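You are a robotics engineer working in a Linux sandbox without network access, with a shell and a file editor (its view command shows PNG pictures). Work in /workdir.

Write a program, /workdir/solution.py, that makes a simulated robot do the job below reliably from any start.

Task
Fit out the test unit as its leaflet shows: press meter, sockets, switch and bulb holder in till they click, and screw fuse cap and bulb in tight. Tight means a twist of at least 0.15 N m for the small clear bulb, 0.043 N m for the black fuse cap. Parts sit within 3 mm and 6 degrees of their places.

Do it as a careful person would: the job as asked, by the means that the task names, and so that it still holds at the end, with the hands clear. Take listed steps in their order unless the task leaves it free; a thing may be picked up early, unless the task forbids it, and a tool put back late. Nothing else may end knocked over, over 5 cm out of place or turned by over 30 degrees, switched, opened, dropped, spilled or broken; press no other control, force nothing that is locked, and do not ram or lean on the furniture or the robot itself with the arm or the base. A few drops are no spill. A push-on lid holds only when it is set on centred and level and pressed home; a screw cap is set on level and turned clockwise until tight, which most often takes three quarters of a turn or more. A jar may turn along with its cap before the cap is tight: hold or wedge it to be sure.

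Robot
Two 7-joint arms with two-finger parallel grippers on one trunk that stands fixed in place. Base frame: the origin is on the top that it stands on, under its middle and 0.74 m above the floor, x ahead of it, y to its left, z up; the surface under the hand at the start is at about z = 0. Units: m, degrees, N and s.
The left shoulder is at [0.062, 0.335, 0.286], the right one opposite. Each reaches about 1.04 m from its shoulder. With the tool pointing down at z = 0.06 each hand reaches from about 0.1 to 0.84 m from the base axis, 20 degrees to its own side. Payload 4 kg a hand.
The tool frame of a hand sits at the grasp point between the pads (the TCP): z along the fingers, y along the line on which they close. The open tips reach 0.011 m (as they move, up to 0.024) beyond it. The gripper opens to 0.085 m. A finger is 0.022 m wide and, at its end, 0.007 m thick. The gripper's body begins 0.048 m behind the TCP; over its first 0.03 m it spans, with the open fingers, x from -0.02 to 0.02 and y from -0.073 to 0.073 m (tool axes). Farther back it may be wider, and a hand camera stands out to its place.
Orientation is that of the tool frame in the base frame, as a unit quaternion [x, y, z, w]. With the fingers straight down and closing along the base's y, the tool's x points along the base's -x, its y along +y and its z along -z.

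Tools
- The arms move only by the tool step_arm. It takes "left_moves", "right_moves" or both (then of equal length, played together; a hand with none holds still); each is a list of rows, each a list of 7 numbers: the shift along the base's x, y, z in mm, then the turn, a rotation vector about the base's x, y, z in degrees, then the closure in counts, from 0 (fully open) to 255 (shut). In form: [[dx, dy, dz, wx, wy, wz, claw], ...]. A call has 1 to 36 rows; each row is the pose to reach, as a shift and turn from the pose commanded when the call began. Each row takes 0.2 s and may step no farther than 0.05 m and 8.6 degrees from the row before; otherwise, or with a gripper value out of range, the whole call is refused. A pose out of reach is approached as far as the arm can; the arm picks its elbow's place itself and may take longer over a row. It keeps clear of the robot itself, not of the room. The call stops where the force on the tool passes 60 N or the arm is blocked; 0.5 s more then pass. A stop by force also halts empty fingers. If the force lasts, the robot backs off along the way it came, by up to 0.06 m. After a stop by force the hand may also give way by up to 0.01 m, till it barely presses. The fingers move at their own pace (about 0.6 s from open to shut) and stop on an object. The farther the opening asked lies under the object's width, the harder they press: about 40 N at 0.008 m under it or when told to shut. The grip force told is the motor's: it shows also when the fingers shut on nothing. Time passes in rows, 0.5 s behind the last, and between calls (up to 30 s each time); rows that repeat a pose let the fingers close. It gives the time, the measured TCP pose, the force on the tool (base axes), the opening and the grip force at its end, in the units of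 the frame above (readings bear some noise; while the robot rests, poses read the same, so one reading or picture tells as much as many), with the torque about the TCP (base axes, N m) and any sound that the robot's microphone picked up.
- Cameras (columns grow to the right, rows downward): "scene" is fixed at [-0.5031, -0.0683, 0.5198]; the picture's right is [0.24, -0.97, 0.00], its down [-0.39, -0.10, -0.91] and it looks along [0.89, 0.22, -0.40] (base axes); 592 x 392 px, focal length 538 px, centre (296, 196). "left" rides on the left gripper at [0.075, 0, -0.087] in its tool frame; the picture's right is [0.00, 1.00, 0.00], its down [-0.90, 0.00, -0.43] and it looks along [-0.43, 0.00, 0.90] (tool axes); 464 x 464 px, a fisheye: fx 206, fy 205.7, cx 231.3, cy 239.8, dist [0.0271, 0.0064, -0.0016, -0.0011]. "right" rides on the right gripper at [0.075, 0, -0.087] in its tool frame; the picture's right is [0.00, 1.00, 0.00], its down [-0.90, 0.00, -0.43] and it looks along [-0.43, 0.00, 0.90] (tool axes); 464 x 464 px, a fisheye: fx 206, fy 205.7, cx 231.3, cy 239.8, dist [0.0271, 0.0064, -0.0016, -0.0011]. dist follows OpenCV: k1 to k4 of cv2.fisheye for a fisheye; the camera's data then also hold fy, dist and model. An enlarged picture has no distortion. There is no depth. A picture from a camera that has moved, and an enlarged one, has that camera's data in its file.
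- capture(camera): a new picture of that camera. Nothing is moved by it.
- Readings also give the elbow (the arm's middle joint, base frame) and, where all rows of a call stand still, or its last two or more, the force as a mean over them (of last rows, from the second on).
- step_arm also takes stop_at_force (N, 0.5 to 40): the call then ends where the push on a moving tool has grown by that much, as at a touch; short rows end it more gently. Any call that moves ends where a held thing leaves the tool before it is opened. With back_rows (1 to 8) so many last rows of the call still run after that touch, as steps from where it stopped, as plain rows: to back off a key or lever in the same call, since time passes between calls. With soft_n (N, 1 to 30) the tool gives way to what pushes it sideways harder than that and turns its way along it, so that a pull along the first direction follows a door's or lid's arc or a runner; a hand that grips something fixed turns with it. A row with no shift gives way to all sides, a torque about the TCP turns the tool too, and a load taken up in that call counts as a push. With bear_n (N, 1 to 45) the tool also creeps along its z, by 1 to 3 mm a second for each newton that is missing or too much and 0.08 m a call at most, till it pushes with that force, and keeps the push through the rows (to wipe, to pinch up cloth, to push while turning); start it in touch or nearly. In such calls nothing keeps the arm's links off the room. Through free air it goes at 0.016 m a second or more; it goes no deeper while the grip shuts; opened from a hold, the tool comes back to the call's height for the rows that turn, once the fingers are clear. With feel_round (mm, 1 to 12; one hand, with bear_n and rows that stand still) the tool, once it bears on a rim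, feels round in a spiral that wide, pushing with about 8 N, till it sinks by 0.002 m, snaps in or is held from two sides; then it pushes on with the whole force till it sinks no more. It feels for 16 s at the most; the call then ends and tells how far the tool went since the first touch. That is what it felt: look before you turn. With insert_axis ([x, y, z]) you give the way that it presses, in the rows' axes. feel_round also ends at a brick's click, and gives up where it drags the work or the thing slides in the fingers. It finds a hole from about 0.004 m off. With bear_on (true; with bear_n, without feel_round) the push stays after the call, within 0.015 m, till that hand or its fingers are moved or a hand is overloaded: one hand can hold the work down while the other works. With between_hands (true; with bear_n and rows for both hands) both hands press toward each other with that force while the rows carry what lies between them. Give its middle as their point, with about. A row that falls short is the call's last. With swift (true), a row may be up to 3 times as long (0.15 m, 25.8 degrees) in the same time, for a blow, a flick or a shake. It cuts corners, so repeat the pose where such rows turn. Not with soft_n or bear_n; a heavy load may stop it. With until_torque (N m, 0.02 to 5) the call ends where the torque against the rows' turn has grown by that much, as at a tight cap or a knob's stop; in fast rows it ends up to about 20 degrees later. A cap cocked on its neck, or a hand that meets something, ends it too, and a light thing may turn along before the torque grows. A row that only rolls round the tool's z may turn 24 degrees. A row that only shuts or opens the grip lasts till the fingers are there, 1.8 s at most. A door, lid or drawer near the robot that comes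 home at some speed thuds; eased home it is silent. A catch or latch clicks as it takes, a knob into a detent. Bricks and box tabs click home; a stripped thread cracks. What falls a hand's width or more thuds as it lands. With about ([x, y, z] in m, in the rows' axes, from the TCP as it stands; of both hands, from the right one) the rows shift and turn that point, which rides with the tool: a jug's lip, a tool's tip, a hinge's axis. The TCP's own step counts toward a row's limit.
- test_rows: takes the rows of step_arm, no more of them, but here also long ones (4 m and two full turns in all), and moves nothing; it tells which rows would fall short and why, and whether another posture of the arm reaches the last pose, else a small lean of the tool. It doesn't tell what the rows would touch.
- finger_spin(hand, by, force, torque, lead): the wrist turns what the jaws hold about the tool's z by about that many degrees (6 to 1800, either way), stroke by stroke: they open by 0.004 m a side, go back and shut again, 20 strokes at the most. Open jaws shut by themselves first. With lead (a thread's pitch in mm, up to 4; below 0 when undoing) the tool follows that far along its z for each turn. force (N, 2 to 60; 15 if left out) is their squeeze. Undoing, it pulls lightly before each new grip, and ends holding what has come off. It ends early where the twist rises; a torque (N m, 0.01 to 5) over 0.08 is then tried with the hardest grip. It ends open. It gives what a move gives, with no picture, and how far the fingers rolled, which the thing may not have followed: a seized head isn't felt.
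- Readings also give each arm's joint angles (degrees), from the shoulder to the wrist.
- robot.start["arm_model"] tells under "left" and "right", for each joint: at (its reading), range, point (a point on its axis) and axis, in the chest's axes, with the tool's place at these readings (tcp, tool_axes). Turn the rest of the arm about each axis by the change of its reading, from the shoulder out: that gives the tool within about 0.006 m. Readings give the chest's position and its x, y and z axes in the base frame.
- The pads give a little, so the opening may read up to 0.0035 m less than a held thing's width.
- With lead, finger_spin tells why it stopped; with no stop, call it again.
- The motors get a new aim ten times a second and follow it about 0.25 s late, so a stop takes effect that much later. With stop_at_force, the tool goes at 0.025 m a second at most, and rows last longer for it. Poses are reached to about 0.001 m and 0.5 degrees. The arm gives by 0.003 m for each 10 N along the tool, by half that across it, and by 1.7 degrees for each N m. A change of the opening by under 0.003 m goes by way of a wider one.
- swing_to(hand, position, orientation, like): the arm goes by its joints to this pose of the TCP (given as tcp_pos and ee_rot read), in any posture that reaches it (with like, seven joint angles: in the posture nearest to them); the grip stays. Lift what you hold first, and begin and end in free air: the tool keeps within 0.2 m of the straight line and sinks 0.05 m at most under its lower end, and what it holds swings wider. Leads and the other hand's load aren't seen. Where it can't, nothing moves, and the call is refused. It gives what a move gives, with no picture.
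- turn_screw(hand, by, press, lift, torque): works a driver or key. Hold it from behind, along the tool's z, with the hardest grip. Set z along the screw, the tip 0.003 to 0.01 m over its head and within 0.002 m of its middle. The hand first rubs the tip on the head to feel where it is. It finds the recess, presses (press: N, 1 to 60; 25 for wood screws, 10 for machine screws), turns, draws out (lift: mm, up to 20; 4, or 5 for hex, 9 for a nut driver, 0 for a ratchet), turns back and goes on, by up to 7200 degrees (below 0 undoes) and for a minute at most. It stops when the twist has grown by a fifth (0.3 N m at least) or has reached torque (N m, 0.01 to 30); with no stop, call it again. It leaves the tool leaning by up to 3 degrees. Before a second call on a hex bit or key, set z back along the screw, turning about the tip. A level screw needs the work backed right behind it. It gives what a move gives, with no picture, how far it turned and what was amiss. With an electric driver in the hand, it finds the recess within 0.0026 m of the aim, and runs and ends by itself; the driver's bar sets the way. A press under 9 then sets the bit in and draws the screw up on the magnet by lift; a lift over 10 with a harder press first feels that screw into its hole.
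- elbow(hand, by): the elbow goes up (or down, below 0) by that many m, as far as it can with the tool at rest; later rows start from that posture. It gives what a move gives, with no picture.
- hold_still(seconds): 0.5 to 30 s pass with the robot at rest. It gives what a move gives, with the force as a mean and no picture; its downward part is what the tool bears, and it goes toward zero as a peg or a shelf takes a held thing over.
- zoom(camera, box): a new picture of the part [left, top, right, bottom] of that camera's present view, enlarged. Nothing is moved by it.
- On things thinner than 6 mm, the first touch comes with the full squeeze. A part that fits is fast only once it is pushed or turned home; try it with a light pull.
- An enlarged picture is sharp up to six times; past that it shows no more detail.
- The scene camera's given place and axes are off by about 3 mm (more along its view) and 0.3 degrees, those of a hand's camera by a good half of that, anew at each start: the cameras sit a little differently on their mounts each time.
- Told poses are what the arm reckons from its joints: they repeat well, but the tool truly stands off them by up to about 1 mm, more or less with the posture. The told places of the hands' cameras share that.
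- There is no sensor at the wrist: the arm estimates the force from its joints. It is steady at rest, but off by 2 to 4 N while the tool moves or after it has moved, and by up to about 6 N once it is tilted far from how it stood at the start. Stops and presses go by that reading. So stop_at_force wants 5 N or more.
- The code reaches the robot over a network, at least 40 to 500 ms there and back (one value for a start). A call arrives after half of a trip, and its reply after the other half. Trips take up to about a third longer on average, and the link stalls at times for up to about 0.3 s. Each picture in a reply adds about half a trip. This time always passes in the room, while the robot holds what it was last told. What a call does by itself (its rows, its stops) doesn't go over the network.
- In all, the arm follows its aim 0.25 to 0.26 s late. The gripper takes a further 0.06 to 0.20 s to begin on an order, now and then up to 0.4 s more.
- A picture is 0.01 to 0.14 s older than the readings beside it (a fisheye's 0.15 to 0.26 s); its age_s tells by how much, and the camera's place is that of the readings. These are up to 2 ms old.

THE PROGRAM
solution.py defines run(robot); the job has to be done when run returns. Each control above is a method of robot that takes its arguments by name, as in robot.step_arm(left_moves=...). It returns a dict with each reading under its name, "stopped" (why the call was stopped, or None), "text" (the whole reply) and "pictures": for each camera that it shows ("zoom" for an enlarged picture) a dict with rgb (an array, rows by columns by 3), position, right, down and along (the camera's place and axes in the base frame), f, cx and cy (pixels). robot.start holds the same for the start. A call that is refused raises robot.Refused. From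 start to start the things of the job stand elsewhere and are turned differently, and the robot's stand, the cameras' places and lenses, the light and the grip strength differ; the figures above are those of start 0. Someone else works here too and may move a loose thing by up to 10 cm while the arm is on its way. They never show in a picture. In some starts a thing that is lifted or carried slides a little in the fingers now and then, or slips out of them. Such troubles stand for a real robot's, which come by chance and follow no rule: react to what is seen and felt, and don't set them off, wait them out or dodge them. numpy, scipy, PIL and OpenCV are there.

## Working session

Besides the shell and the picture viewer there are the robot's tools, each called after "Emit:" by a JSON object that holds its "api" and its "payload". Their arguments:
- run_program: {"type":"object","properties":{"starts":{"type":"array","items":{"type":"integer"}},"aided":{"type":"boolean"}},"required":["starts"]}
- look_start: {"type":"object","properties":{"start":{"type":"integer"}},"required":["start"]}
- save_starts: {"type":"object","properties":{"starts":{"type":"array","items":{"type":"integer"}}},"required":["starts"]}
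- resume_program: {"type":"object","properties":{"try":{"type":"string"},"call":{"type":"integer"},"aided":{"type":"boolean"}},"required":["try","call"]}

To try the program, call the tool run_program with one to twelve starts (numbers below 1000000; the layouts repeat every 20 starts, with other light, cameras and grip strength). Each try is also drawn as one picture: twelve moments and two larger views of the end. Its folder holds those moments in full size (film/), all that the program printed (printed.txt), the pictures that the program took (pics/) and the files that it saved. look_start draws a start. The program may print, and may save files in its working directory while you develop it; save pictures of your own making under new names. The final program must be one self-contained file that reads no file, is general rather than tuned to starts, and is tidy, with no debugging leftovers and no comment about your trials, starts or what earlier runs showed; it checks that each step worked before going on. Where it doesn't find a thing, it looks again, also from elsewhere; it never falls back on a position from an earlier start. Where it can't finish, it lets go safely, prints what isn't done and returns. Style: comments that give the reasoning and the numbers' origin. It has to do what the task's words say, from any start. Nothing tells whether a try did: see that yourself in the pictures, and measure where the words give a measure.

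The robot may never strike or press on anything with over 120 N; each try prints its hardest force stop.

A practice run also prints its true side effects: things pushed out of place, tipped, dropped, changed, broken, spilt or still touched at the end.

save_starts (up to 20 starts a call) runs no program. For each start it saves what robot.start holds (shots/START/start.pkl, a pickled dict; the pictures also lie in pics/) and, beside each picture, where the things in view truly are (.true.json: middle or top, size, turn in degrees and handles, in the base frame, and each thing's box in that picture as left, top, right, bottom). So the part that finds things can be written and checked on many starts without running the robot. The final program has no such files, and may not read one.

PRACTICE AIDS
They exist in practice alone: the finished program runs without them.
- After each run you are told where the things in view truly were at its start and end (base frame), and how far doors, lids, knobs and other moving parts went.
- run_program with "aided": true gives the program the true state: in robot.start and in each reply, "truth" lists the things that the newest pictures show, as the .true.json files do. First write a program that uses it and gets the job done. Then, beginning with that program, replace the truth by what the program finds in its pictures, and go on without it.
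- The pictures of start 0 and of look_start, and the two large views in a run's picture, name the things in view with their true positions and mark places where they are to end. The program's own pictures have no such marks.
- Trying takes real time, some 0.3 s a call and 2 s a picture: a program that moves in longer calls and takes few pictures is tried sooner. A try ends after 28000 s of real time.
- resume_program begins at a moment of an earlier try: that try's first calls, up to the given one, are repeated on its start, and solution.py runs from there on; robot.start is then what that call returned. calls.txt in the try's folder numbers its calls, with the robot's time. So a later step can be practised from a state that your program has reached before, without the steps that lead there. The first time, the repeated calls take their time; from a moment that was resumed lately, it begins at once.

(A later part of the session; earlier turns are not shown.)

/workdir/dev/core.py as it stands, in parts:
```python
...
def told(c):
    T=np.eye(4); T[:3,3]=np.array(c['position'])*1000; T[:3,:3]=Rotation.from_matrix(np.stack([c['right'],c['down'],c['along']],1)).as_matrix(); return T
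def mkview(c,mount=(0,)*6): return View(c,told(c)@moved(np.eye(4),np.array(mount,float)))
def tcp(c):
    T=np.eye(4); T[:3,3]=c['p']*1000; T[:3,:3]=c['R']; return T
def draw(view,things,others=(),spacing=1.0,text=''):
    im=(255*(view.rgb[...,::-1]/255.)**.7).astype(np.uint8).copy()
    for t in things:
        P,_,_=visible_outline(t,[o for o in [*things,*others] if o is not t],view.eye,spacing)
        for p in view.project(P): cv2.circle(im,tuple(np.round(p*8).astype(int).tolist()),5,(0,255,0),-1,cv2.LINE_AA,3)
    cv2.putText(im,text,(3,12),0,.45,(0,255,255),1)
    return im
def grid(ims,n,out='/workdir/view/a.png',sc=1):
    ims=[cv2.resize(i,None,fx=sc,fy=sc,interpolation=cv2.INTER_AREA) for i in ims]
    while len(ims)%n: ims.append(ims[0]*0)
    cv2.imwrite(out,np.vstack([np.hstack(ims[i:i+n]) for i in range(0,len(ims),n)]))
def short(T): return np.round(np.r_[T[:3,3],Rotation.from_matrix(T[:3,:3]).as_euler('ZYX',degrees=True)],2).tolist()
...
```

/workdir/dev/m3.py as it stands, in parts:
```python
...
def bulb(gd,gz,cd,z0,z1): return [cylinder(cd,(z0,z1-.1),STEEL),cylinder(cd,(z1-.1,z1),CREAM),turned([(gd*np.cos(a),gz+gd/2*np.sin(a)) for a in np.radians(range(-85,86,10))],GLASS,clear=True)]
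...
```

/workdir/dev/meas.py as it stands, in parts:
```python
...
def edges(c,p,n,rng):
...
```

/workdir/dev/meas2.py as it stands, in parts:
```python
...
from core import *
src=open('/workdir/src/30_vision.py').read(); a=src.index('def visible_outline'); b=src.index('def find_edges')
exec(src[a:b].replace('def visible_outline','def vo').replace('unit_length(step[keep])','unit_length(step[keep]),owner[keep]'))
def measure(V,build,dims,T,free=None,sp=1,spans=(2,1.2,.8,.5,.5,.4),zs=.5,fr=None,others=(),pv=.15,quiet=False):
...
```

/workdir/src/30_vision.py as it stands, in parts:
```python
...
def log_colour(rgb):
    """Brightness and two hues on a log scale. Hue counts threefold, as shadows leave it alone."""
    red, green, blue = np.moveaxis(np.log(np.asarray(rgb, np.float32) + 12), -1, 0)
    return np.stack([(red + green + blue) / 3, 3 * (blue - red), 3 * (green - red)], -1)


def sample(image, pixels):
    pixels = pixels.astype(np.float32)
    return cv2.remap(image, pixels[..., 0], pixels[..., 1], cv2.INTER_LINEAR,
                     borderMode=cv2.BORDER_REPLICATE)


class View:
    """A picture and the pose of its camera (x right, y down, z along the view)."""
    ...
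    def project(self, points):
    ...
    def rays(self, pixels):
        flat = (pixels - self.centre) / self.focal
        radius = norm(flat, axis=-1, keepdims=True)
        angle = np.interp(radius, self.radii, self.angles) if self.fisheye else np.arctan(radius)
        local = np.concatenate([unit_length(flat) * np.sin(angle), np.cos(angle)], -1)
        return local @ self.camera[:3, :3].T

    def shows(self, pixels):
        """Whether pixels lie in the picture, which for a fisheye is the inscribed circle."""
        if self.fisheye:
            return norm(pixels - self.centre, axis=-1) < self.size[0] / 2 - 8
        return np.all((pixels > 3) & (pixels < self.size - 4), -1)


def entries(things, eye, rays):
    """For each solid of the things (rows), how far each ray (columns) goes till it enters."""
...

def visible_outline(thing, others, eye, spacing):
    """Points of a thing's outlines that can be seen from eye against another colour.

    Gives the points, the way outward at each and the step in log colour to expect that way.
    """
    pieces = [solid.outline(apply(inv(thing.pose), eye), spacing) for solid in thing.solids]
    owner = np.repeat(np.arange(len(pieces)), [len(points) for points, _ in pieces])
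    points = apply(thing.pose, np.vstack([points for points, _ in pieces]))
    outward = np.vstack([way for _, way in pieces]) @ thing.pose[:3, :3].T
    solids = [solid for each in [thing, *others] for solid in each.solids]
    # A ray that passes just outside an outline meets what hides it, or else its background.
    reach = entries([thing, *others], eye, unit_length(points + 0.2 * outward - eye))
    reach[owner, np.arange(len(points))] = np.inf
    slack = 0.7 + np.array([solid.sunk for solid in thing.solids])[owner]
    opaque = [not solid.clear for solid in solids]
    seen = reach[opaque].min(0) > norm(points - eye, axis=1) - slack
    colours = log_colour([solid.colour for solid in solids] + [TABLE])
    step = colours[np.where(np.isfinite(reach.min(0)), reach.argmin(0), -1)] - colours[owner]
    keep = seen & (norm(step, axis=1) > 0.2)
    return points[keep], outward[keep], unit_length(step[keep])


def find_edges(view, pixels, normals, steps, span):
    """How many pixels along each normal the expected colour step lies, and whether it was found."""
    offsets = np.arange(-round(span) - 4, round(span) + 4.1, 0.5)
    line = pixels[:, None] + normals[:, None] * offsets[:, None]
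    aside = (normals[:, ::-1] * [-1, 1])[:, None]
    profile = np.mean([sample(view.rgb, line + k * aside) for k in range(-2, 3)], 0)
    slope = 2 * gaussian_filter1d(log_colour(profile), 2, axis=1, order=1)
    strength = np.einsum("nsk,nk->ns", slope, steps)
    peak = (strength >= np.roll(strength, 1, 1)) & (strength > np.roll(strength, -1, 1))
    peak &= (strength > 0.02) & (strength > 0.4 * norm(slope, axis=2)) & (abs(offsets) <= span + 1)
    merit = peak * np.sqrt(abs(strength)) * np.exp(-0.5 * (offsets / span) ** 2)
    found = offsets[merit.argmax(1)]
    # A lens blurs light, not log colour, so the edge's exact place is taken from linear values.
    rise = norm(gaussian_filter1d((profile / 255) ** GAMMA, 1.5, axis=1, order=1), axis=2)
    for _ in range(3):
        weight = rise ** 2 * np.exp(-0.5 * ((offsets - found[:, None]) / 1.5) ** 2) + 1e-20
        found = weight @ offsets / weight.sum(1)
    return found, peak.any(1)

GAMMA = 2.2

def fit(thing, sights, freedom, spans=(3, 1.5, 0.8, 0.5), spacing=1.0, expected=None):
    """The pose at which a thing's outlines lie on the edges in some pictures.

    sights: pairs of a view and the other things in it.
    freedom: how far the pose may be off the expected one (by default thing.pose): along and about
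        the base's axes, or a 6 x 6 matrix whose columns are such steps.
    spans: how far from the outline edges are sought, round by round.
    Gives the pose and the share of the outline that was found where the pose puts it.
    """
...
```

View /workdir/view/a.png

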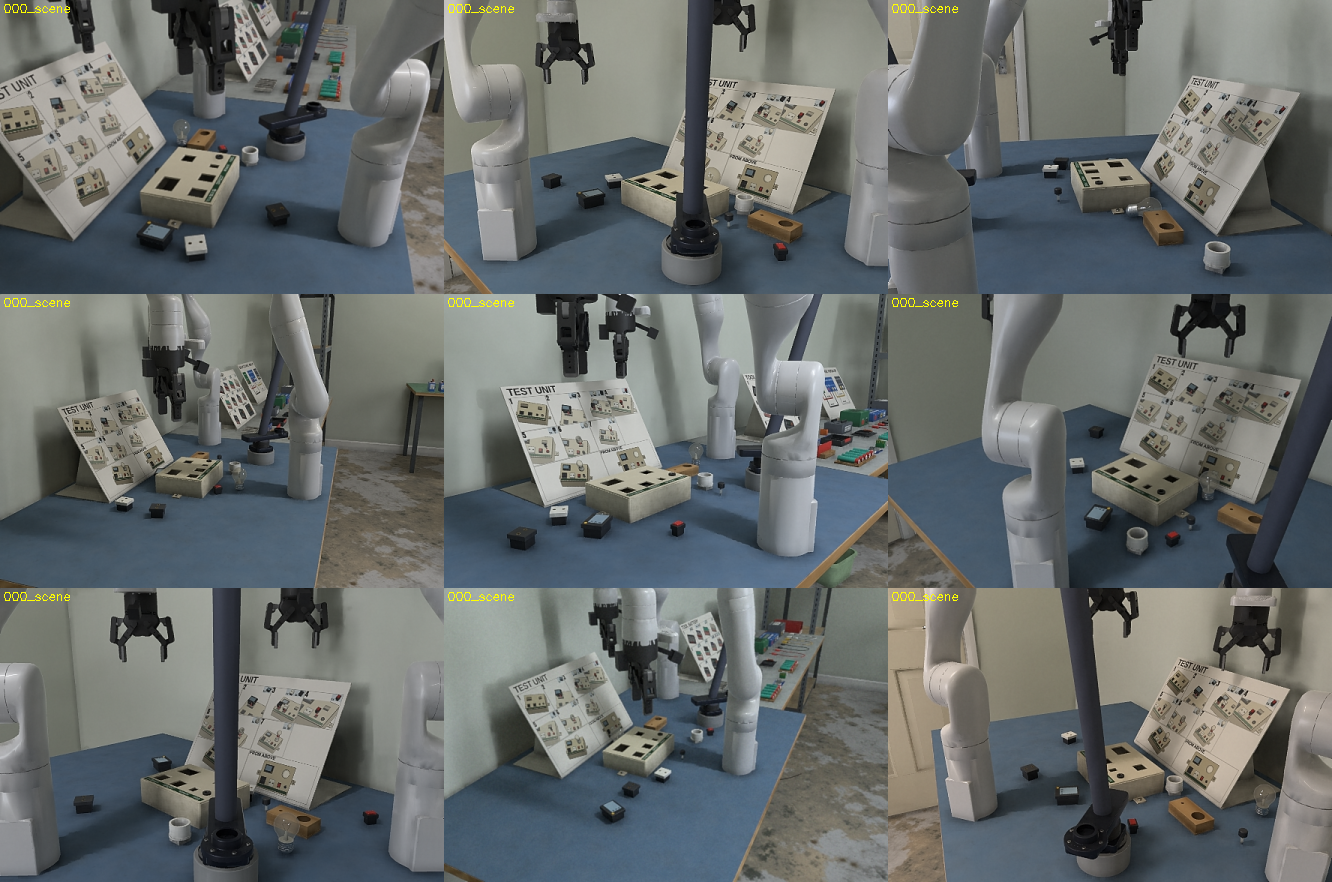

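```bash
cd /workdir && python3 -c "
import sys; sys.path.insert(0,'dev')
from core import *
S5=pickle.load(open('runs/008_start5/shots.pkl','rb')); S=pickle.load(open('runs/005_start11/shots.pkl','rb'))
for c in S5[:6]: print(c['tag'],c['hand'],c.get('box'),c['f'],c['cx'],c['cy'],c.get('w'),short(inv(tcp(c))@told(c)))
grid([draw(mkview(c),[]) for c in S5[:6]+S[48:50]+[S5[22]]],3)
"
```

```text
fingers left [125, 189, 336, 401] 327.8 233.9 99.0 0.0851 [75.9, 0.5, -87.0, 90.03, 0.09, -25.6]
finger left [116, 257, 188, 329] 1032.0 683.9 -76.9 0.0851 [76.0, 0.6, -87.0, 90.04, 0.09, -25.58]
finger left [272, 256, 344, 329] 1044.7 -209.6 -76.9 0.0851 [76.0, 0.5, -87.1, 90.06, 0.08, -25.58]
fingers right [124, 186, 338, 399] 324.3 232.6 106.3 0.0851 [73.87, -0.1, -86.75, 90.09, 0.08, -25.62]
finger right [116, 254, 189, 327] 1025.0 677.4 -60.7 0.0851 [73.87, -0.1, -86.85, 90.09, 0.09, -25.63]
finger right [273, 253, 346, 326] 1030.6 -211.7 -56.1 0.0851 [73.87, -0.1, -86.85, 90.08, 0.09, -25.63]
```

View /workdir/view/a.png

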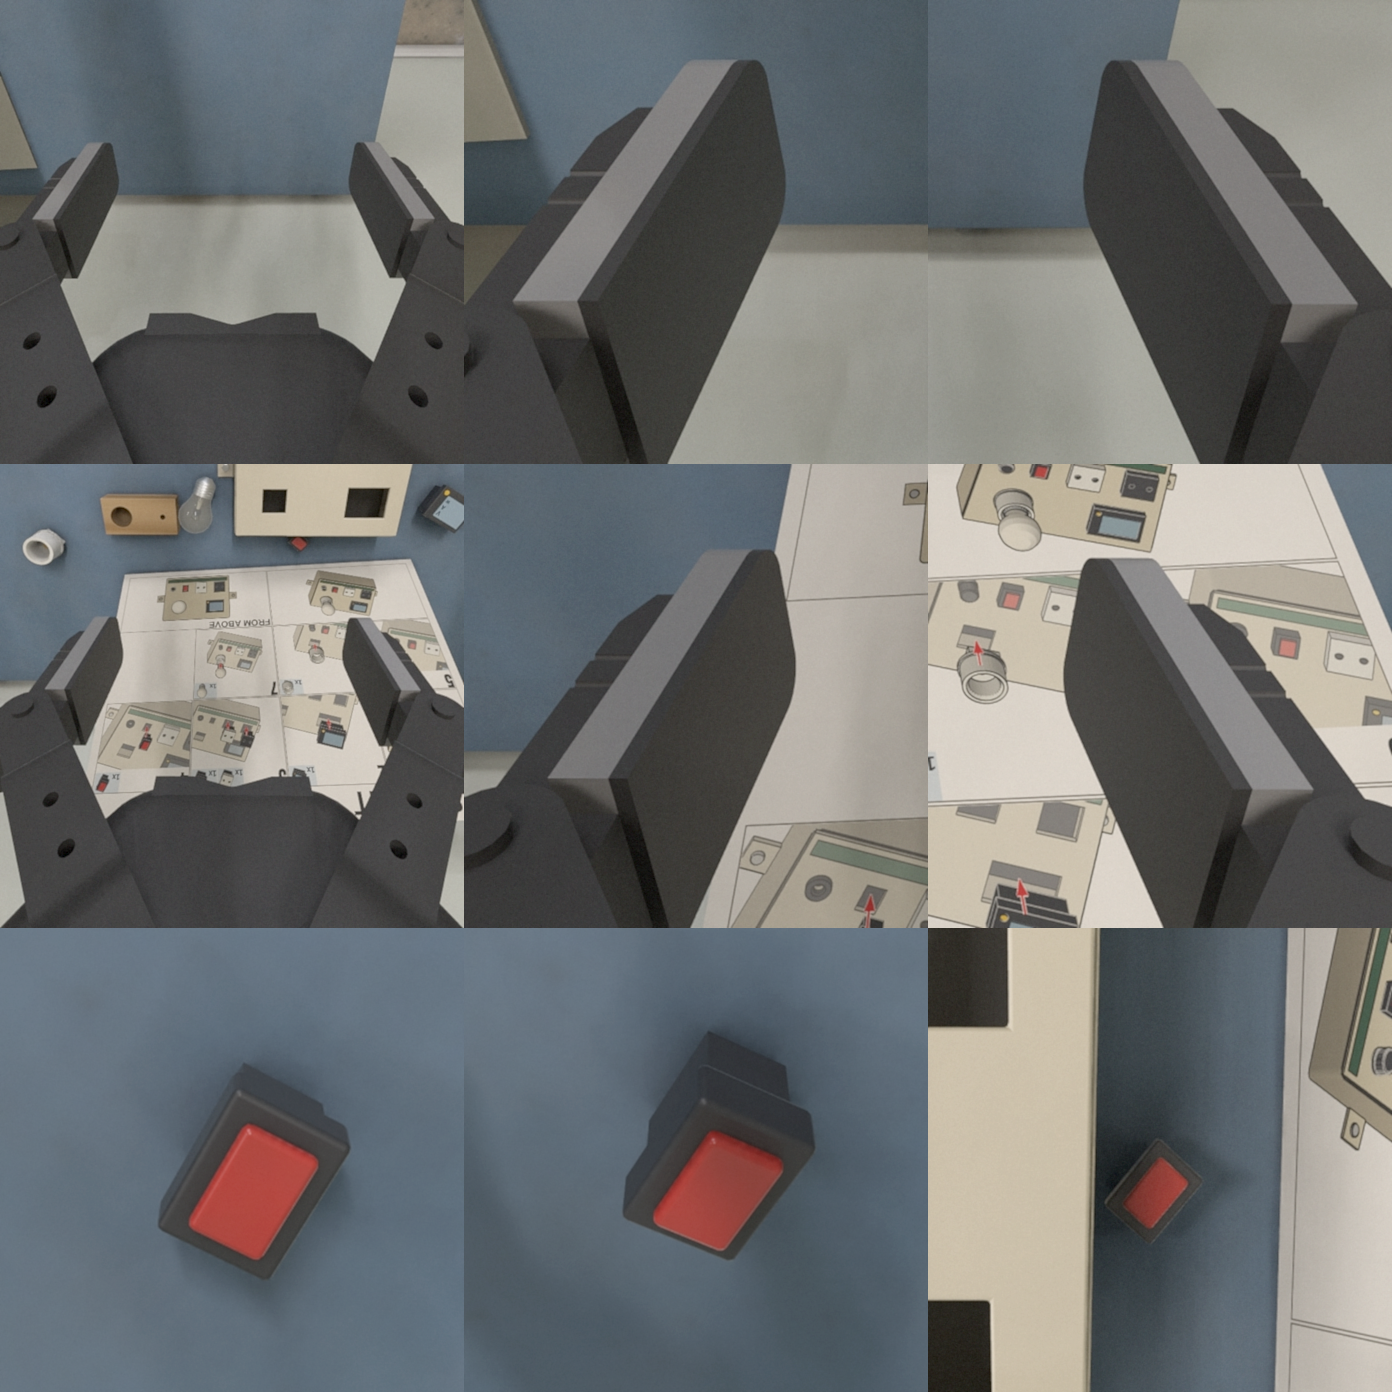

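```bash
cd /workdir && cat > src/10_head.py <<'EOF'
"""Fit out the test unit as its leaflet shows.

The leaflet's steps are: meter, both sockets, switch, fuse cap, bulb holder, bulb.

Everything on the table is known by a model made of convex solids. The same models serve to
find things in the hand cameras' pictures, to measure their poses by their outlines, and to keep
the hands off them. A part that can't go straight from where it lies to its place is first set
down somewhere better. Just before a part goes in, it and the unit are measured from one camera
pose, so that the errors of the arm drop out.

Lengths are in mm, angles in degrees. A pose is a 4 x 4 matrix, in the base frame unless its name
says otherwise.
"""
import copy
import itertools
import re
from collections import namedtuple
from functools import cached_property, lru_cache

import cv2
import numpy as np
from numpy.linalg import inv, norm
from scipy.ndimage import gaussian_filter1d, maximum_filter, minimum_filter
from scipy.spatial import ConvexHull
from scipy.spatial.transform import Rotation


class Setback(Exception):
    """A step didn't work out; its text says how that showed."""


# ------------------------------------------------------------------------------------------ poses

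UP = np.array([0.0, 0.0, 1.0])


def pose(x=0.0, y=0.0, z=0.0, yaw=0.0, pitch=0.0, roll=0.0):
    """A frame at (x, y, z), turned about z, then about its new y, then about its new x."""
    frame = np.eye(4)
    frame[:3, :3] = Rotation.from_euler("ZYX", [yaw, pitch, roll], degrees=True).as_matrix()
    frame[:3, 3] = x, y, z
    return frame


def apply(frame, points):
    return np.asarray(points, float) @ frame[:3, :3].T + frame[:3, 3]


def shifted(frame, shift):
    new = frame.copy()
    new[:3, 3] += shift
    return new


def moved(frame, step):
    """The frame shifted by step[:3] and turned about its own origin by the vector step[3:]."""
    new = shifted(frame, step[:3])
    new[:3, :3] = Rotation.from_rotvec(step[3:], degrees=True).as_matrix() @ frame[:3, :3]
    return new


def step_between(start, end):
    """The step for which moved(start, step) is end."""
    turn = Rotation.from_matrix(end[:3, :3] @ start[:3, :3].T).as_rotvec(degrees=True)
    return np.r_[end[:3, 3] - start[:3, 3], turn]


def heading_of(vector):
    return np.degrees(np.arctan2(vector[1], vector[0]))


def tilt_of(frame):
    return np.degrees(np.arccos(np.clip(frame[2, 2], -1, 1)))


def wrapped(angle):
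    return (angle + 180) % 360 - 180


def unit_length(vectors):
    return vectors / (norm(vectors, axis=-1, keepdims=True) + 1e-12)


# pose(x, y, z, yaw, pitch) @ DOWNWARD is a hand whose fingers point down, whose camera lies toward
# yaw, and which leans by pitch to the camera's side.
DOWNWARD = pose(roll=180)


EOF
cat > src/20_shapes.py <<'EOF'
# ----------------------------------------------------------------------------------------- shapes

# Typical RGB values. They are only compared in log colour and against the table in the same
# picture, so brightness and colour cast don't matter.
TABLE = (62, 80, 98)
BLACK = (36, 37, 40)
WHITE = (175, 174, 166)
BEIGE = (188, 178, 152)
GREEN = (50, 82, 60)
RED = (165, 45, 40)
BRASS = (165, 125, 40)
DISPLAY = (125, 145, 155)
GLASS = (98, 100, 98)
CREAM = (135, 132, 115)
STEEL = (105, 112, 120)
WOOD = (145, 105, 65)
GREY = (95, 95, 98)
PAPER = (185, 180, 172)


class Solid:
    """A convex piece of a model: the hull of some corners, grown by the radius of its edges."""

    def __init__(self, corners, colour=BLACK, rounding=0.0):
        self.corners = np.array(corners, float)
        self.colour, self.rounding, self.sunk = colour, rounding, 0.0
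        self.centre = (self.corners.min(0) + self.corners.max(0)) / 2
        self.radius = norm(self.corners - self.centre, axis=1).max() + 2 * rounding
        hull = ConvexHull(self.corners)
        self.planes = np.unique(hull.equations.round(5), axis=0) - [0, 0, 0, rounding]
        normals = hull.equations[:, :3]
        creases = [(np.delete(hull.simplices[i], k), (i, j))
                   for i, around in enumerate(hull.neighbors) for k, j in enumerate(around)
                   if i < j and normals[i] @ normals[j] < 0.9999]
        self.edges = self.corners[np.array([ends for ends, _ in creases])]
        self.flanks = normals[np.array([faces for _, faces in creases])]

    @cached_property
    def wire(self):
        """Points along the edges. Two convex solids can't meet unless an edge of one does."""
        spacing = max(2, self.radius / 20)
        return np.vstack([self.corners] + [np.linspace(a, b, int(norm(b - a) / spacing) + 2)[1:-1]
                                           for a, b in self.edges if norm(b - a) > 2 * spacing])

    def outline(self, eye, spacing):
        """Evenly spaced points of the outline seen from eye, and the way outward at each."""
        sight = unit_length(eye - self.edges[:, 0])
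        on_outline = np.einsum("efk,ek->ef", self.flanks, sight).prod(1) < 0
        start = self.edges[on_outline, 0]
        along = self.edges[on_outline, 1] - start
        lengths = norm(np.cross(along, sight[on_outline]), axis=1)
        ends = np.cumsum(lengths)
        marks = np.arange(spacing / 2, lengths.sum(), spacing)
        edge = np.searchsorted(ends, marks)
        points = start[edge] + along[edge] * (1 - (ends[edge] - marks) / lengths[edge])[:, None]
        outward = unit_length(np.cross(along[edge], eye - points))
        outward *= np.sign(np.sum(outward * (points - self.centre), 1))[:, None]
        return points + self.rounding * outward, outward

    def entry(self, eye, rays):
        """How far each ray from eye goes till it enters the solid; infinite if it doesn't."""
        reach = np.full(len(rays), np.inf, np.float32)
        to_centre = self.centre - eye
        near = np.flatnonzero(to_centre @ to_centre - (rays @ to_centre) ** 2 < self.radius ** 2)
        rate = self.planes[:, :3] @ rays[near].T + 1e-12
        crossing = -(self.planes[:, :3] @ eye + self.planes[:, 3])[:, None] / rate
        enters = np.where(rate < 0, crossing, 0).max(0)
        leaves = np.where(rate > 0, crossing, np.inf).min(0)
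        reach[near] = np.where((0 < enters) & (enters < leaves), enters, np.inf)
        return reach

    def distance(self, points):
        """A lower bound of each point's distance from the solid, exact in front of a face."""
        return (self.planes[:, :3] @ points.T + self.planes[:, 3:]).max(0)


def box(xs, ys, zs, colour=BLACK, rounding=0.0):
    spans = [(min(span) + rounding, max(span) - rounding) for span in (xs, ys, zs)]
    return Solid(list(itertools.product(*spans)), colour, rounding)


def block(width, depth, zs, colour=BLACK, at=(0, 0), rounding=0.0):
    return box((at[0] - width / 2, at[0] + width / 2), (at[1] - depth / 2, at[1] + depth / 2), zs,
               colour, rounding)


def turned(profile, colour=BLACK, at=(0, 0)):
    """A solid of revolution from pairs of diameter and height."""
    return Solid([(at[0] + d / 2 * np.cos(a), at[1] + d / 2 * np.sin(a), z)
                  for d, z in profile for a in np.radians(range(0, 360, 12))], colour)


def cylinder(diameter, zs, colour=BLACK, at=(0, 0)):
    return turned([(diameter, z) for z in zs], colour, at)


class Thing:
    """A model and where it is; pose is None while that isn't known.

    A plain thing looks like its model. Other things only hide what is behind them.
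    """

    def __init__(self, name, solids, where=None, plain=True):
        self.name, self.solids, self.pose, self.plain = name, solids, where, plain
        self.corners = np.vstack([solid.corners for solid in solids])
        self.centre = (self.corners.min(0) + self.corners.max(0)) / 2
        self.radius = norm(self.corners - self.centre, axis=1).max() + 2
        self.spheres = np.array([[*solid.centre, solid.radius] for solid in solids])

    @property
    def middle(self):
        return apply(self.pose, self.centre)

    def at(self, where):
        twin = copy.copy(self)
        twin.pose = where
        return twin

    def gap(self, others, enough):
        """The least distance to any of the other things, but no more than enough."""
        least, middle = enough, self.middle
        for other in others:
            if norm(middle - other.middle) > self.radius + other.radius + least:
                continue
            there = inv(other.pose) @ self.pose
            centres = apply(there, self.spheres[:, :3])
            for theirs in other.solids:
                for k in np.flatnonzero(theirs.distance(centres) - self.spheres[:, 3] < least):
                    mine = self.solids[k]
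                    least = min(
                        least, theirs.distance(apply(there, mine.wire)).min() - mine.rounding,
                        mine.distance(apply(inv(there), theirs.wire)).min() - theirs.rounding)
        return least


EOF
cat > src/25_models.py <<'EOF'
# ----------------------------------------------------------------------------------------- models

# All sizes are measured from enlarged pictures. A model's origin is the middle of its foot. Seen
# from the unit's labelled front, its x points right and its y to the back.
PANEL = 56.0
METER_AT, HOLDER_AT = (-56, 34), (54, 32)
BLACK_AT, WHITE_AT, SWITCH_AT, FUSE_AT = (-70, -34), (-12, -34), (38, -34), (77, -34)
BULB_NEST, FUSE_NEST = (24, 0), (-30, 0)
STAND_TOP = 26.0


def cutout(width, depth, at):
    """A hole in the unit's 3 mm panel. Its outline lies on its walls, under a 0.7 mm chamfer."""
    hole = block(width, depth, (PANEL, PANEL + 0.05), BLACK, at)
    walls = block(width, depth, (PANEL - 3, PANEL - 0.7), BLACK, at)
    hole.edges, hole.flanks, hole.sunk = walls.edges, walls.flanks * [-1, -1, 1], 5.0
    return hole


def socket(colour):
    rings = [cylinder(6.8, (29, 29.1), BRASS, (x, 0)) for x in (-9.5, 9.5)]
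    bores = [cylinder(5.3, (29.1, 29.2), BLACK, (x, 0)) for x in (-9.5, 9.5)]
    return [block(35, 39, (20, 29), colour, rounding=1.3), block(28, 32, (1.5, 20))] + rings + bores


def wedge(width, section):
    return [Solid([(x, y, z) for x in (-width / 2, width / 2) for y, z in section], PAPER)]


UNIT = [block(200, 150, (0, PANEL), BEIGE, rounding=1.0),
        cutout(48.7, 36.7, METER_AT), cutout(28.7, 28.7, HOLDER_AT),
        cutout(28.7, 32.7, BLACK_AT), cutout(28.7, 32.7, WHITE_AT), cutout(14.7, 20.7, SWITCH_AT),
        cylinder(18, (PANEL, PANEL + 4), BLACK, FUSE_AT),
        block(190, 13, (PANEL, PANEL + 0.2), GREEN, (0, -63)),
        block(244, 24, (0, 4), BEIGE)]
STAND = [block(96, 48, (0, STAND_TOP), WOOD, rounding=0.8),
         cylinder(27.8, (STAND_TOP, STAND_TOP + 0.05), (70, 48, 28), BULB_NEST),
         cylinder(7, (STAND_TOP, STAND_TOP + 0.05), (40, 28, 18), FUSE_NEST)]
# The leaflet's origin is the middle of its lower edge, from which it leans back on its easel.
LEAFLET = wedge(420, [(0, 0), (178, 262), (192, 262), (192, 0)])
LEAFLET_HEM = wedge(420, [(0, 0), (45, 66), (45, 0)])

# A part's first solid is the one to hold it by.
METER = [block(55, 43, (20, 28), rounding=1.3), block(48, 36, (1.5, 20)),
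         block(41, 29, (28, 28.2), DISPLAY, (-3.5, 2)), cylinder(5.6, (28, 29), BRASS, (22, -14.5))]
SWITCH = [block(19, 25, (14, 23), rounding=1.4), block(14, 20, (1.5, 14)),
          block(11.3, 17.3, (23, 25.4), RED)]
FUSE_CAP = [turned([(16.3, 21), (16.3, 32), (14.3, 33)]), cylinder(5, (0, 21), STEEL)]
HOLDER = [cylinder(39, (15.7, 38), WHITE), cylinder(42, (12, 15.7), WHITE),
          block(28, 28, (1.5, 12), WHITE), cylinder(32, (38, 38.05), (125, 124, 118))]
BULB = [turned([(44.8 * np.cos(a), 52 + 22.4 * np.sin(a)) for a in np.radians(range(-84, 85, 12))],
               GLASS),
        turned([(10, 0), (26, 7.3), (26, 25.2)], STEEL), cylinder(26, (25.2, 25.3), CREAM),
        turned([(26, 25.3), (28.6, 36)], GLASS)]

Thread = namedtuple("Thread", "turns pitch torque")


class Part(Thing):
    """A thing to be fitted.

    seat: its pose in the unit's frame when it is home.
    rim: how far above the seat its foot enters the hole.
    repeat: the turn about its axis after which it is the same again.
    fallen: the other ways in which it can rest, as pairs of a tilt and a turn about its axis.
    bite: how far the fingers' tips go past the middle of its first solid.
    nest: for a part that hardly stands on its own, its pose in the stand's frame.
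    """

    def __init__(self, name, solids, seat, rim, repeat, fallen, bite, thread=None, nest=None):
        super().__init__(name, solids)
        self.seat, self.rim, self.repeat, self.fallen, self.bite = seat, rim, repeat, fallen, bite
        self.thread, self.nest, self.fitted = thread, nest, False


def parts_in_order():
    """The parts as the leaflet lists them.

    The bites keep the tips 2 mm above a flange's underside. The torques are twice what the task
    asks, since the wrist's twist is only an estimate.
    """
    boxlike = [(80, 0), (80, 90), (180, 0)]
    return [
        Part("meter", METER, pose(*METER_AT, 36), 20, 360, boxlike + [(80, 180), (80, 270)], 2),
        Part("black socket", socket(BLACK), pose(*BLACK_AT, 36), 20, 180, boxlike, 2.5),
        Part("white socket", socket(WHITE), pose(*WHITE_AT, 36), 20, 180, boxlike, 2.5),
        Part("switch", SWITCH, pose(*SWITCH_AT, 42), 14, 180, boxlike, 2.5),
        Part("fuse cap", FUSE_CAP, pose(*FUSE_AT, 40), 20, 15, [(75, 0), (90, 0), (180, 0)], 4.5,
             Thread(2, 1.0, 0.09), pose(*FUSE_NEST, 6)),
        Part("bulb holder", HOLDER, pose(*HOLDER_AT, 44), 12, 90, [(94, 0), (94, 45), (180, 0)], 8),
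        Part("bulb", BULB, pose(*HOLDER_AT, 60), 22, 15, [(78, 0)], 10,
             Thread(3, 3.63, 0.3), pose(*BULB_NEST, 4))]


# The gripper's opening at some counts of its closure, and how far its tips then reach past the TCP.
OPENINGS = (0, 18.2, 34.8, 52, 85.3)
COUNTS = (255, 200, 150, 100, 0)
TIPS = (23.9, 24.1, 23.1, 20.6, 11.0)
PAD_CORNER = 4.0


def pads(opening):
    """The fingers' pads, 22 by 37.5 mm, each with the grey flank that its camera sees."""
    tip, solids = np.interp(opening, OPENINGS, TIPS), []
    edge = [(11, tip - 37.5)] + [
        (11 - PAD_CORNER * (1 - np.cos(a)), tip - PAD_CORNER * (1 - np.sin(a)))
        for a in np.radians(range(0, 91, 15))]
    for side in (-1, 1):
        inner, rubber, outer = side * (opening / 2 + np.array([0, 1.5, 7.5]))
        solids += [Solid([(s * x, y, z) for x, z in edge for s in (-1, 1) for y in (inner, outer)]),
                   Solid([(x + 0.05, y, z) for x, z in edge[:4] for y in (rubber, outer)], GREY)]
    return solids


@lru_cache(maxsize=None)
def hand_model(opening):
    """The gripper in its tool frame: pads, palm, body, plug, camera, its mount, and the fingers."""
    tip, inner = np.interp(opening, OPENINGS, TIPS), opening / 2
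    solids = pads(opening) + [
        block(40, 84, (-100, -48)), cylinder(78, (-175, -95)), box((-55, -35), (-18, 18), (-122, -79)),
        box((62, 95), (-13, 13), (-118, -80)), box((36, 76), (-45, 45), (-165, -133))]
    crank_y, crank_z = 65 + opening / 12, -69 - opening / 4.25
    links = [(inner + 1, tip - 38), (inner + 14.5, tip - 36), (inner + 33, tip - 44),
             (crank_y, crank_z + 5), (crank_y, crank_z - 7), (8, -80)]
    for side in (-1, 1):
        solids += [box((-8, 8), (side * (inner + 7.5), side * (inner + 14.5)), (tip - 38, tip - 6)),
                   Solid([(x, side * y, z) for x in (-19.5, 19.5) for y, z in links])]
    return Thing("hand", solids, plain=False)


# The robot's fixed parts: the mast with its foot and plates, and the arms' columns.
TRUNK = Thing("trunk", [
    cylinder(100, (0, 40), GREY), block(72, 72, (40, 60)), cylinder(60, (60, 87)),
    Solid([(x, s * y, z) for x, y in ((-115, 37), (75, 28)) for s in (-1, 1) for z in (87, 110)]),
    Solid(apply(pose(z=110, pitch=-13.2), cylinder(34, (0, 600)).corners)),
    cylinder(104, (0, 340), WHITE, (60, 330)), cylinder(104, (0, 340), WHITE, (60, -330))],
    np.eye(4), plain=False)
# Upper arm, forearm, and from the wrist to the TCP, as robot.start["arm_model"] gives them.
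UPPER_ARM, FOREARM, WRIST = 420.8, 314.4, 309.5
LINKS = [Thing("link", [cylinder(diameter, span, WHITE)], plain=False) for diameter, span in (
    (104, (-50, UPPER_ARM + 50)), (94, (-50, FOREARM + 45)), (84, (-45, WRIST - 165)))]


EOF
python3 - <<'EOF'
import re
s=open('/workdir/src/30_vision.py').read()
s=s.replace("\nGAMMA = 2.2\n","\n").replace("** GAMMA","** 2.2").replace("[not solid.clear for solid in solids]","[solid.colour != GLASS for solid in solids]")
open('/workdir/src/30_vision.py','w').write(s)
EOF
cat > dev/m4.py <<'EOF'
from meas2 import *
S5=pickle.load(open('/workdir/runs/008_start5/shots.pkl','rb'))
def pd(rub,out,L,r,bx,bz):
    tip=11;solids=[];opening=85.1
    edge=[(11,tip-L)]+[(11-r*(1-np.cos(a)),tip-r*(1-np.sin(a))) for a in np.radians(range(0,91,15))]
    for side in(-1,1):
        inner,rubber,outer=side*(opening/2+np.array([0,rub,out]))
        solids+=[Solid([(s*x,y,z) for x,z in edge for s in(-1,1) for y in(inner,rubber)]),Solid([(x+.05,y,z) for x,z in edge[:4] for y in(rubber,outer)],GREY),box((-bx,bx),(rubber,side*(opening/2+14.5)),(tip-50,tip-bz))]
    return solids
I=[]
for V in (S5[0:3],S5[3:6]):
    T0=tcp(V[0])
    T,i=measure([mkview(c) for c in V],pd,dict(rub=1.5,out=7.5,L=37.5,r=4,bx=7,bz=8),T0,fr=[3,3,3,.01,.01,.01],pv=.02,spans=(4,3,2,1,.5,.4)); I+=i; print(short(inv(T0)@T))
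    v=mkview(V[0]); I+=[draw(v,[hand_model(85).at(T)])]
grid(I,4,sc=.85)
EOF
cd dev && python3 m4.py
```

```text
{'rub': 1.63, 'out': 6.55, 'L': 37.48, 'r': 4.96, 'bx': 5.94, 'bz': 5.0} [485.46, 524.81, 261.85, 180.0, 0.0, 180.0] pv 0.00 med 0.21
[3.94, 0.51, -0.95, 0.0, -0.0, -0.0]
{'rub': 1.64, 'out': 6.55, 'L': 36.89, 'r': 3.92, 'bx': 5.89, 'bz': 6.32} [377.72, -1.41, 347.68, 180.0, -0.11, 180.0] pv 0.00 med 0.25
[-2.03, -0.21, 2.12, 0.0, -0.0, -0.0]
```

View /workdir/view/a.png

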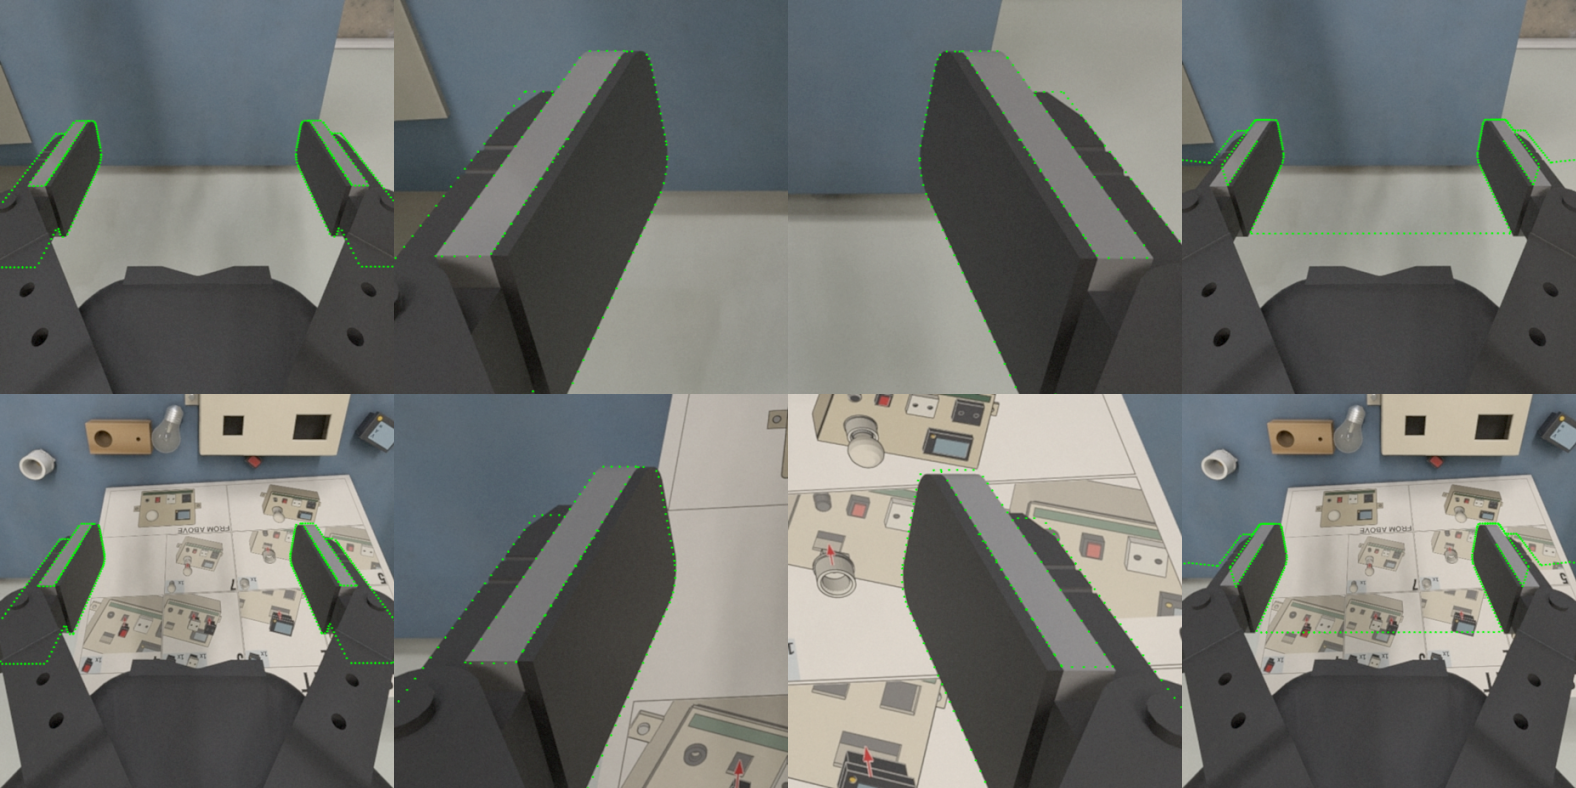

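```bash
cd /workdir && python3 - <<'EOF'
s=open('src/25_models.py').read()
a=s.index('PAD_CORNER = 4.0'); b=s.index("# The robot's fixed parts")
s=s[:a]+'''PAD_CORNER = 5.0


def fingers(opening):
    """Each finger's 22 by 37.5 mm rubber pad, its grey flank toward the camera, and its back."""
    tip, solids = np.interp(opening, OPENINGS, TIPS), []
    edge = [(11, tip - 37.5)] + [
        (11 - PAD_CORNER * (1 - np.cos(a)), tip - PAD_CORNER * (1 - np.sin(a)))
        for a in np.radians(range(0, 91, 15))]
    for side in (-1, 1):
        inner, rubber, outer, back = side * (opening / 2 + np.array([0, 1.65, 6.55, 14.5]))
        solids += [Solid([(s * x, y, z) for x, z in edge for s in (-1, 1) for y in (inner, outer)]),
                   Solid([(x + 0.05, y, z) for x, z in edge[:4] for y in (rubber, outer)], GREY),
                   box((-6, 6), (outer, back), (tip - 44, tip - 5))]
    return solids


@lru_cache(maxsize=None)
def hand_model(opening):
    """The gripper in its tool frame: fingers, their linkages, palm, body, plug, camera, mount."""
    tip, inner = np.interp(opening, OPENINGS, TIPS), opening / 2
    crank_y, crank_z = 65 + opening / 12, -69 - opening / 4.25
    linkage = [(inner + 1, tip - 40), (inner + 17, tip - 36), (inner + 33, tip - 44),
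               (crank_y, crank_z + 5), (crank_y, crank_z - 7), (8, -80)]
    return Thing("hand", [
        *fingers(opening),
        *[Solid([(x, side * y, z) for x in (-19, 19) for y, z in linkage]) for side in (-1, 1)],
        block(36, 84, (-100, -48)), cylinder(78, (-175, -95)),
        box((-55, -35), (-18, 18), (-122, -79)), box((62, 95), (-13, 13), (-118, -80)),
        box((36, 76), (-45, 45), (-165, -133))], plain=False)


'''+s[b:]
s=s.replace('''    nest: for a part that hardly stands on its own, its pose in the stand's frame.
    """

    def __init__(self, name, solids, seat, rim, repeat, fallen, bite, thread=None, nest=None):
        super().__init__(name, solids)
        self.seat, self.rim, self.repeat, self.fallen, self.bite = seat, rim, repeat, fallen, bite
        self.thread, self.nest, self.fitted = thread, nest, False
''','''    nest: for a part that hardly stands on its own, its pose in the stand's frame.
    spare: the solid to hold it by where the first is out of reach; by default the whole part.
    """

    def __init__(self, name, solids, seat, rim, repeat, fallen, bite, thread=None, nest=None,
                 spare=None):
        super().__init__(name, solids)
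        self.seat, self.rim, self.repeat, self.fallen, self.bite = seat, rim, repeat, fallen, bite
        self.thread, self.nest, self.fitted = thread, nest, False
        self.handles = solids[0], spare or Solid(self.corners, rounding=solids[0].rounding)
''').replace("pose(*BULB_NEST, 4))]","pose(*BULB_NEST, 4), spare=BULB[1])]")
s=s.replace('''    repeat: the turn about its axis after which it is the same again.
    fallen: the other ways in which it can rest, as pairs of a tilt and a turn about its axis.
''','')
open('src/25_models.py','w').write(s)
s=open('src/20_shapes.py').read()
s=s.replace('''    A plain thing looks like its model. Other things only hide what is behind them.
    """
''','''    plain: whether it looks like its model. Other things only hide what is behind them.
    repeat: the turn about its axis after which it is the same again.
    fallen: how else than upright it can rest, as pairs of a tilt and a turn about its axis.
    merit: how well it matched the picture in which it was recognised.
    """
    repeat, fallen, merit = 360, (), 0.0
''').replace('''    def gap(self''','''    def resting(self, where, level=0.0):
        """The pose where, raised or lowered till the thing rests on that level."""
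        foot = where[2, 3] if tilt_of(where) < 1 else apply(where, self.corners)[:, 2].min()
        return shifted(where, (level - foot) * UP)

    def gap(self''')
open('src/20_shapes.py','w').write(s)
EOF
cat > src/35_search.py <<'EOF'
# ------------------------------------------------------------------------------------ recognition

# Shadows and shading change brightness, so it counts for less when areas are compared.
AREA_WEIGHTS = np.float32([0.7, 1, 1])


def render(things, eye, rays):
    """For a grid of rays: the colour that they meet, how far off, and whether on a plain thing."""
    reach = entries(things, eye, rays.reshape(-1, 3)).reshape(-1, *rays.shape[:2])
    colours = log_colour([solid.colour for thing in things for solid in thing.solids])
    plain = np.array([thing.plain for thing in things for _ in thing.solids])
    first, depth = reach.argmin(0), reach.min(0)
    return colours[first] * AREA_WEIGHTS, depth, plain[first] & np.isfinite(depth)


def squared(colours):
    return np.sum(colours ** 2, -1)


class Patch:
    """A picture laid out on a level square, beside what the known things would show there."""

    def __init__(self, view, known, centre, reach, cell):
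        self.eye, self.centre, self.cell = view.eye, np.array(centre, float), cell
        self.half = int(reach / cell)
        marks = cell * np.arange(-self.half, self.half + 1)
        self.points = self.centre + np.stack(np.meshgrid(marks, marks, [0.0]), -1)[:, :, 0]
        self.rays = unit_length(self.points - self.eye)
        pixels = view.project(self.points)
        blur = 0.4 * np.median(norm(np.diff(pixels, axis=0), axis=-1))
        self.seen = log_colour(sample(cv2.GaussianBlur(view.rgb, (0, 0), blur), pixels))
        self.seen *= AREA_WEIGHTS
        self.expected, self.depth, plain = render(known, self.eye, self.rays)
        self.valid = plain & view.shows(pixels)
        self.heights = self.eye[2] + self.depth * self.rays[..., 2]
        # The table is the only large blue thing, and serves as the picture's colour reference.
        off_table = self.seen - log_colour(TABLE) * AREA_WEIGHTS
        blue = self.valid & (self.heights < 1) & (squared(off_table[..., 1:]) < 0.7 ** 2)
        cast = np.median(off_table[blue], 0) if blue.sum() > 50 else np.zeros(3, np.float32)
        self.seen -= cast
        self.bare = blue & (squared((off_table - cast)[..., 1:]) < 0.45 ** 2)
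        self.surprise = squared(self.seen - self.expected)

    def explained(self, thing):
        """The share of the surprise in and around its outline that a thing does away with, and the
        share of the thing that is in sight."""
        colour, depth, covered = render([thing], self.eye, self.rays)
        shown = self.valid & (depth < self.depth)
        gain = np.sum((self.surprise - squared(self.seen - colour))[shown])
        around = self.valid & maximum_filter(shown, 7)
        return gain / (self.surprise[around].sum() + 1), shown.sum() / max(covered.sum(), 1)

    def slide(self, thing):
        """The level shift with which a thing explains most: the share explained, and its pose."""
        way = apply(thing.pose, thing.corners) - self.eye
        cast = self.eye + way * ((self.centre[2] - self.eye[2]) / way[:, 2:]) - self.centre
        cells = (cast[:, 1::-1] / self.cell + self.half).astype(int)
        first, last = np.clip([cells.min(0) - 5, cells.max(0) + 6], 0, 2 * self.half)
        colour, _, covered = render([thing], self.eye,
                                    self.rays[first[0]:last[0] + 1, first[1]:last[1] + 1])
        # The sums of explained(), multiplied out so that they become correlations.
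        counts = self.valid & (self.heights < thing.middle[2] + thing.radius)

        def correlate(image, template):
            return cv2.matchTemplate((image.T * counts.T).T.astype(np.float32),
                                     template.astype(np.float32), cv2.TM_CCORR)

        gain = (correlate(self.surprise - squared(self.seen), covered)
                + correlate(np.dstack([self.seen, counts]),
                            np.dstack([2 * colour, -squared(colour)]) * covered[..., None]))
        share = gain / (correlate(self.surprise, maximum_filter(covered, 7))
                        + 0.2 * covered.sum() + 1)
        best = np.unravel_index(share.argmax(), share.shape)
        return share[best], shifted(thing.pose, np.r_[(best - first)[::-1] * self.cell, 0])

    def strange_spots(self):
        """The middle and radius of each area where table or panel don't look as expected."""
        brightness = self.expected[..., 0]
        even = maximum_filter(brightness, 5) == minimum_filter(brightness, 5)
        level = (self.heights < 1) | (abs(self.heights - PANEL) < 0.02)
        strange = minimum_filter(self.valid, 7) & even & level & (self.surprise > 0.65 ** 2)
        count, labels = cv2.connectedComponents(maximum_filter(strange, 5).astype(np.uint8))
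        for label in range(1, count):
            area = strange & (labels == label)
            if area.sum() * self.cell ** 2 > 80:  # a third of the fuse cap, the smallest part
                # A part's middle is about 15 mm above what it is seen against.
                rays = self.rays[area]
                points = self.eye + rays * (self.depth[area] + 15 / rays[:, 2])[:, None]
                middle = (points.min(0) + points.max(0)) / 2
                yield middle, norm(points - middle, axis=1).max()


def leeway(thing, shift, turn):
    """The freedom for fitting a resting thing. One that lies on its side may also tip and roll."""
    lying = 20 < tilt_of(thing.pose) < 160
    return [shift, shift, 1.0] + [4.0 if lying else 0.2] * 2 + [turn]


def recognise(view, known, guesses, centre, reach):
    """Which of some guessed things is there, after sliding and fitting it, and its merit up to 1.

    Areas tell the things apart; edges tell by small details which way up and round they lie.
    """
    patch = Patch(view, known, centre, reach, max(1.0, reach / 55))
    slid = sorted([(*patch.slide(guess), guess) for guess in guesses], key=lambda each: -each[0])
    results = []
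    for share, where, guess in slid[:8]:
        if share > slid[0][0] - 0.15:
            where, found = fit(guess.at(where), view, known, leeway(guess, 4, 8))
            explained, in_sight = patch.explained(guess.at(where))
            merit = (2 * explained + found) / 3 * min(1, 0.5 + in_sight)
            results.append((merit, guess.at(where)))
    return max(results, key=lambda each: each[0])


EOF
python3 - <<'EOF'
s=open('/workdir/src/30_vision.py').read()
a=s.index('def fit(')
s=s[:a].rstrip()+'''


def fit(thing, view, others, freedom, spans=(3, 1.5, 0.8, 0.5), expected=None):
    """The pose at which a thing's outlines lie on the edges in a picture.

    freedom: how far the pose may be off the expected one (by default thing.pose): along and about
        the base's axes, or a 6 x 6 matrix whose columns are such steps.
    spans: how far from the outline edges are sought, round by round.
    Gives the pose and the share of the outline that was found where the pose puts it.
    """
    freedom = np.diag(freedom) if np.ndim(freedom) == 1 else freedom
    expected = thing.pose if expected is None else expected
    where, share = thing.pose, 0.0
    for span in spans:
        points, outward, steps = visible_outline(thing.at(where), others, view.eye)
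        shown = view.shows(view.project(points))
        points, outward, steps = points[shown], outward[shown], steps[shown]
        if len(points) < 20:
            return where, 0.0
        pixels = view.project(points)
        along = view.project(points + 0.1 * np.cross(outward, unit_length(points - view.eye)))
        normals = unit_length((along - pixels)[:, ::-1] * [-1, 1])
        per_mm = np.sum((view.project(points + 0.1 * outward) - pixels) * normals, 1) / 0.1
        normals, per_mm = normals * np.sign(per_mm)[:, None], abs(per_mm)
        pixel_span = max(span * np.median(per_mm), 2.5)
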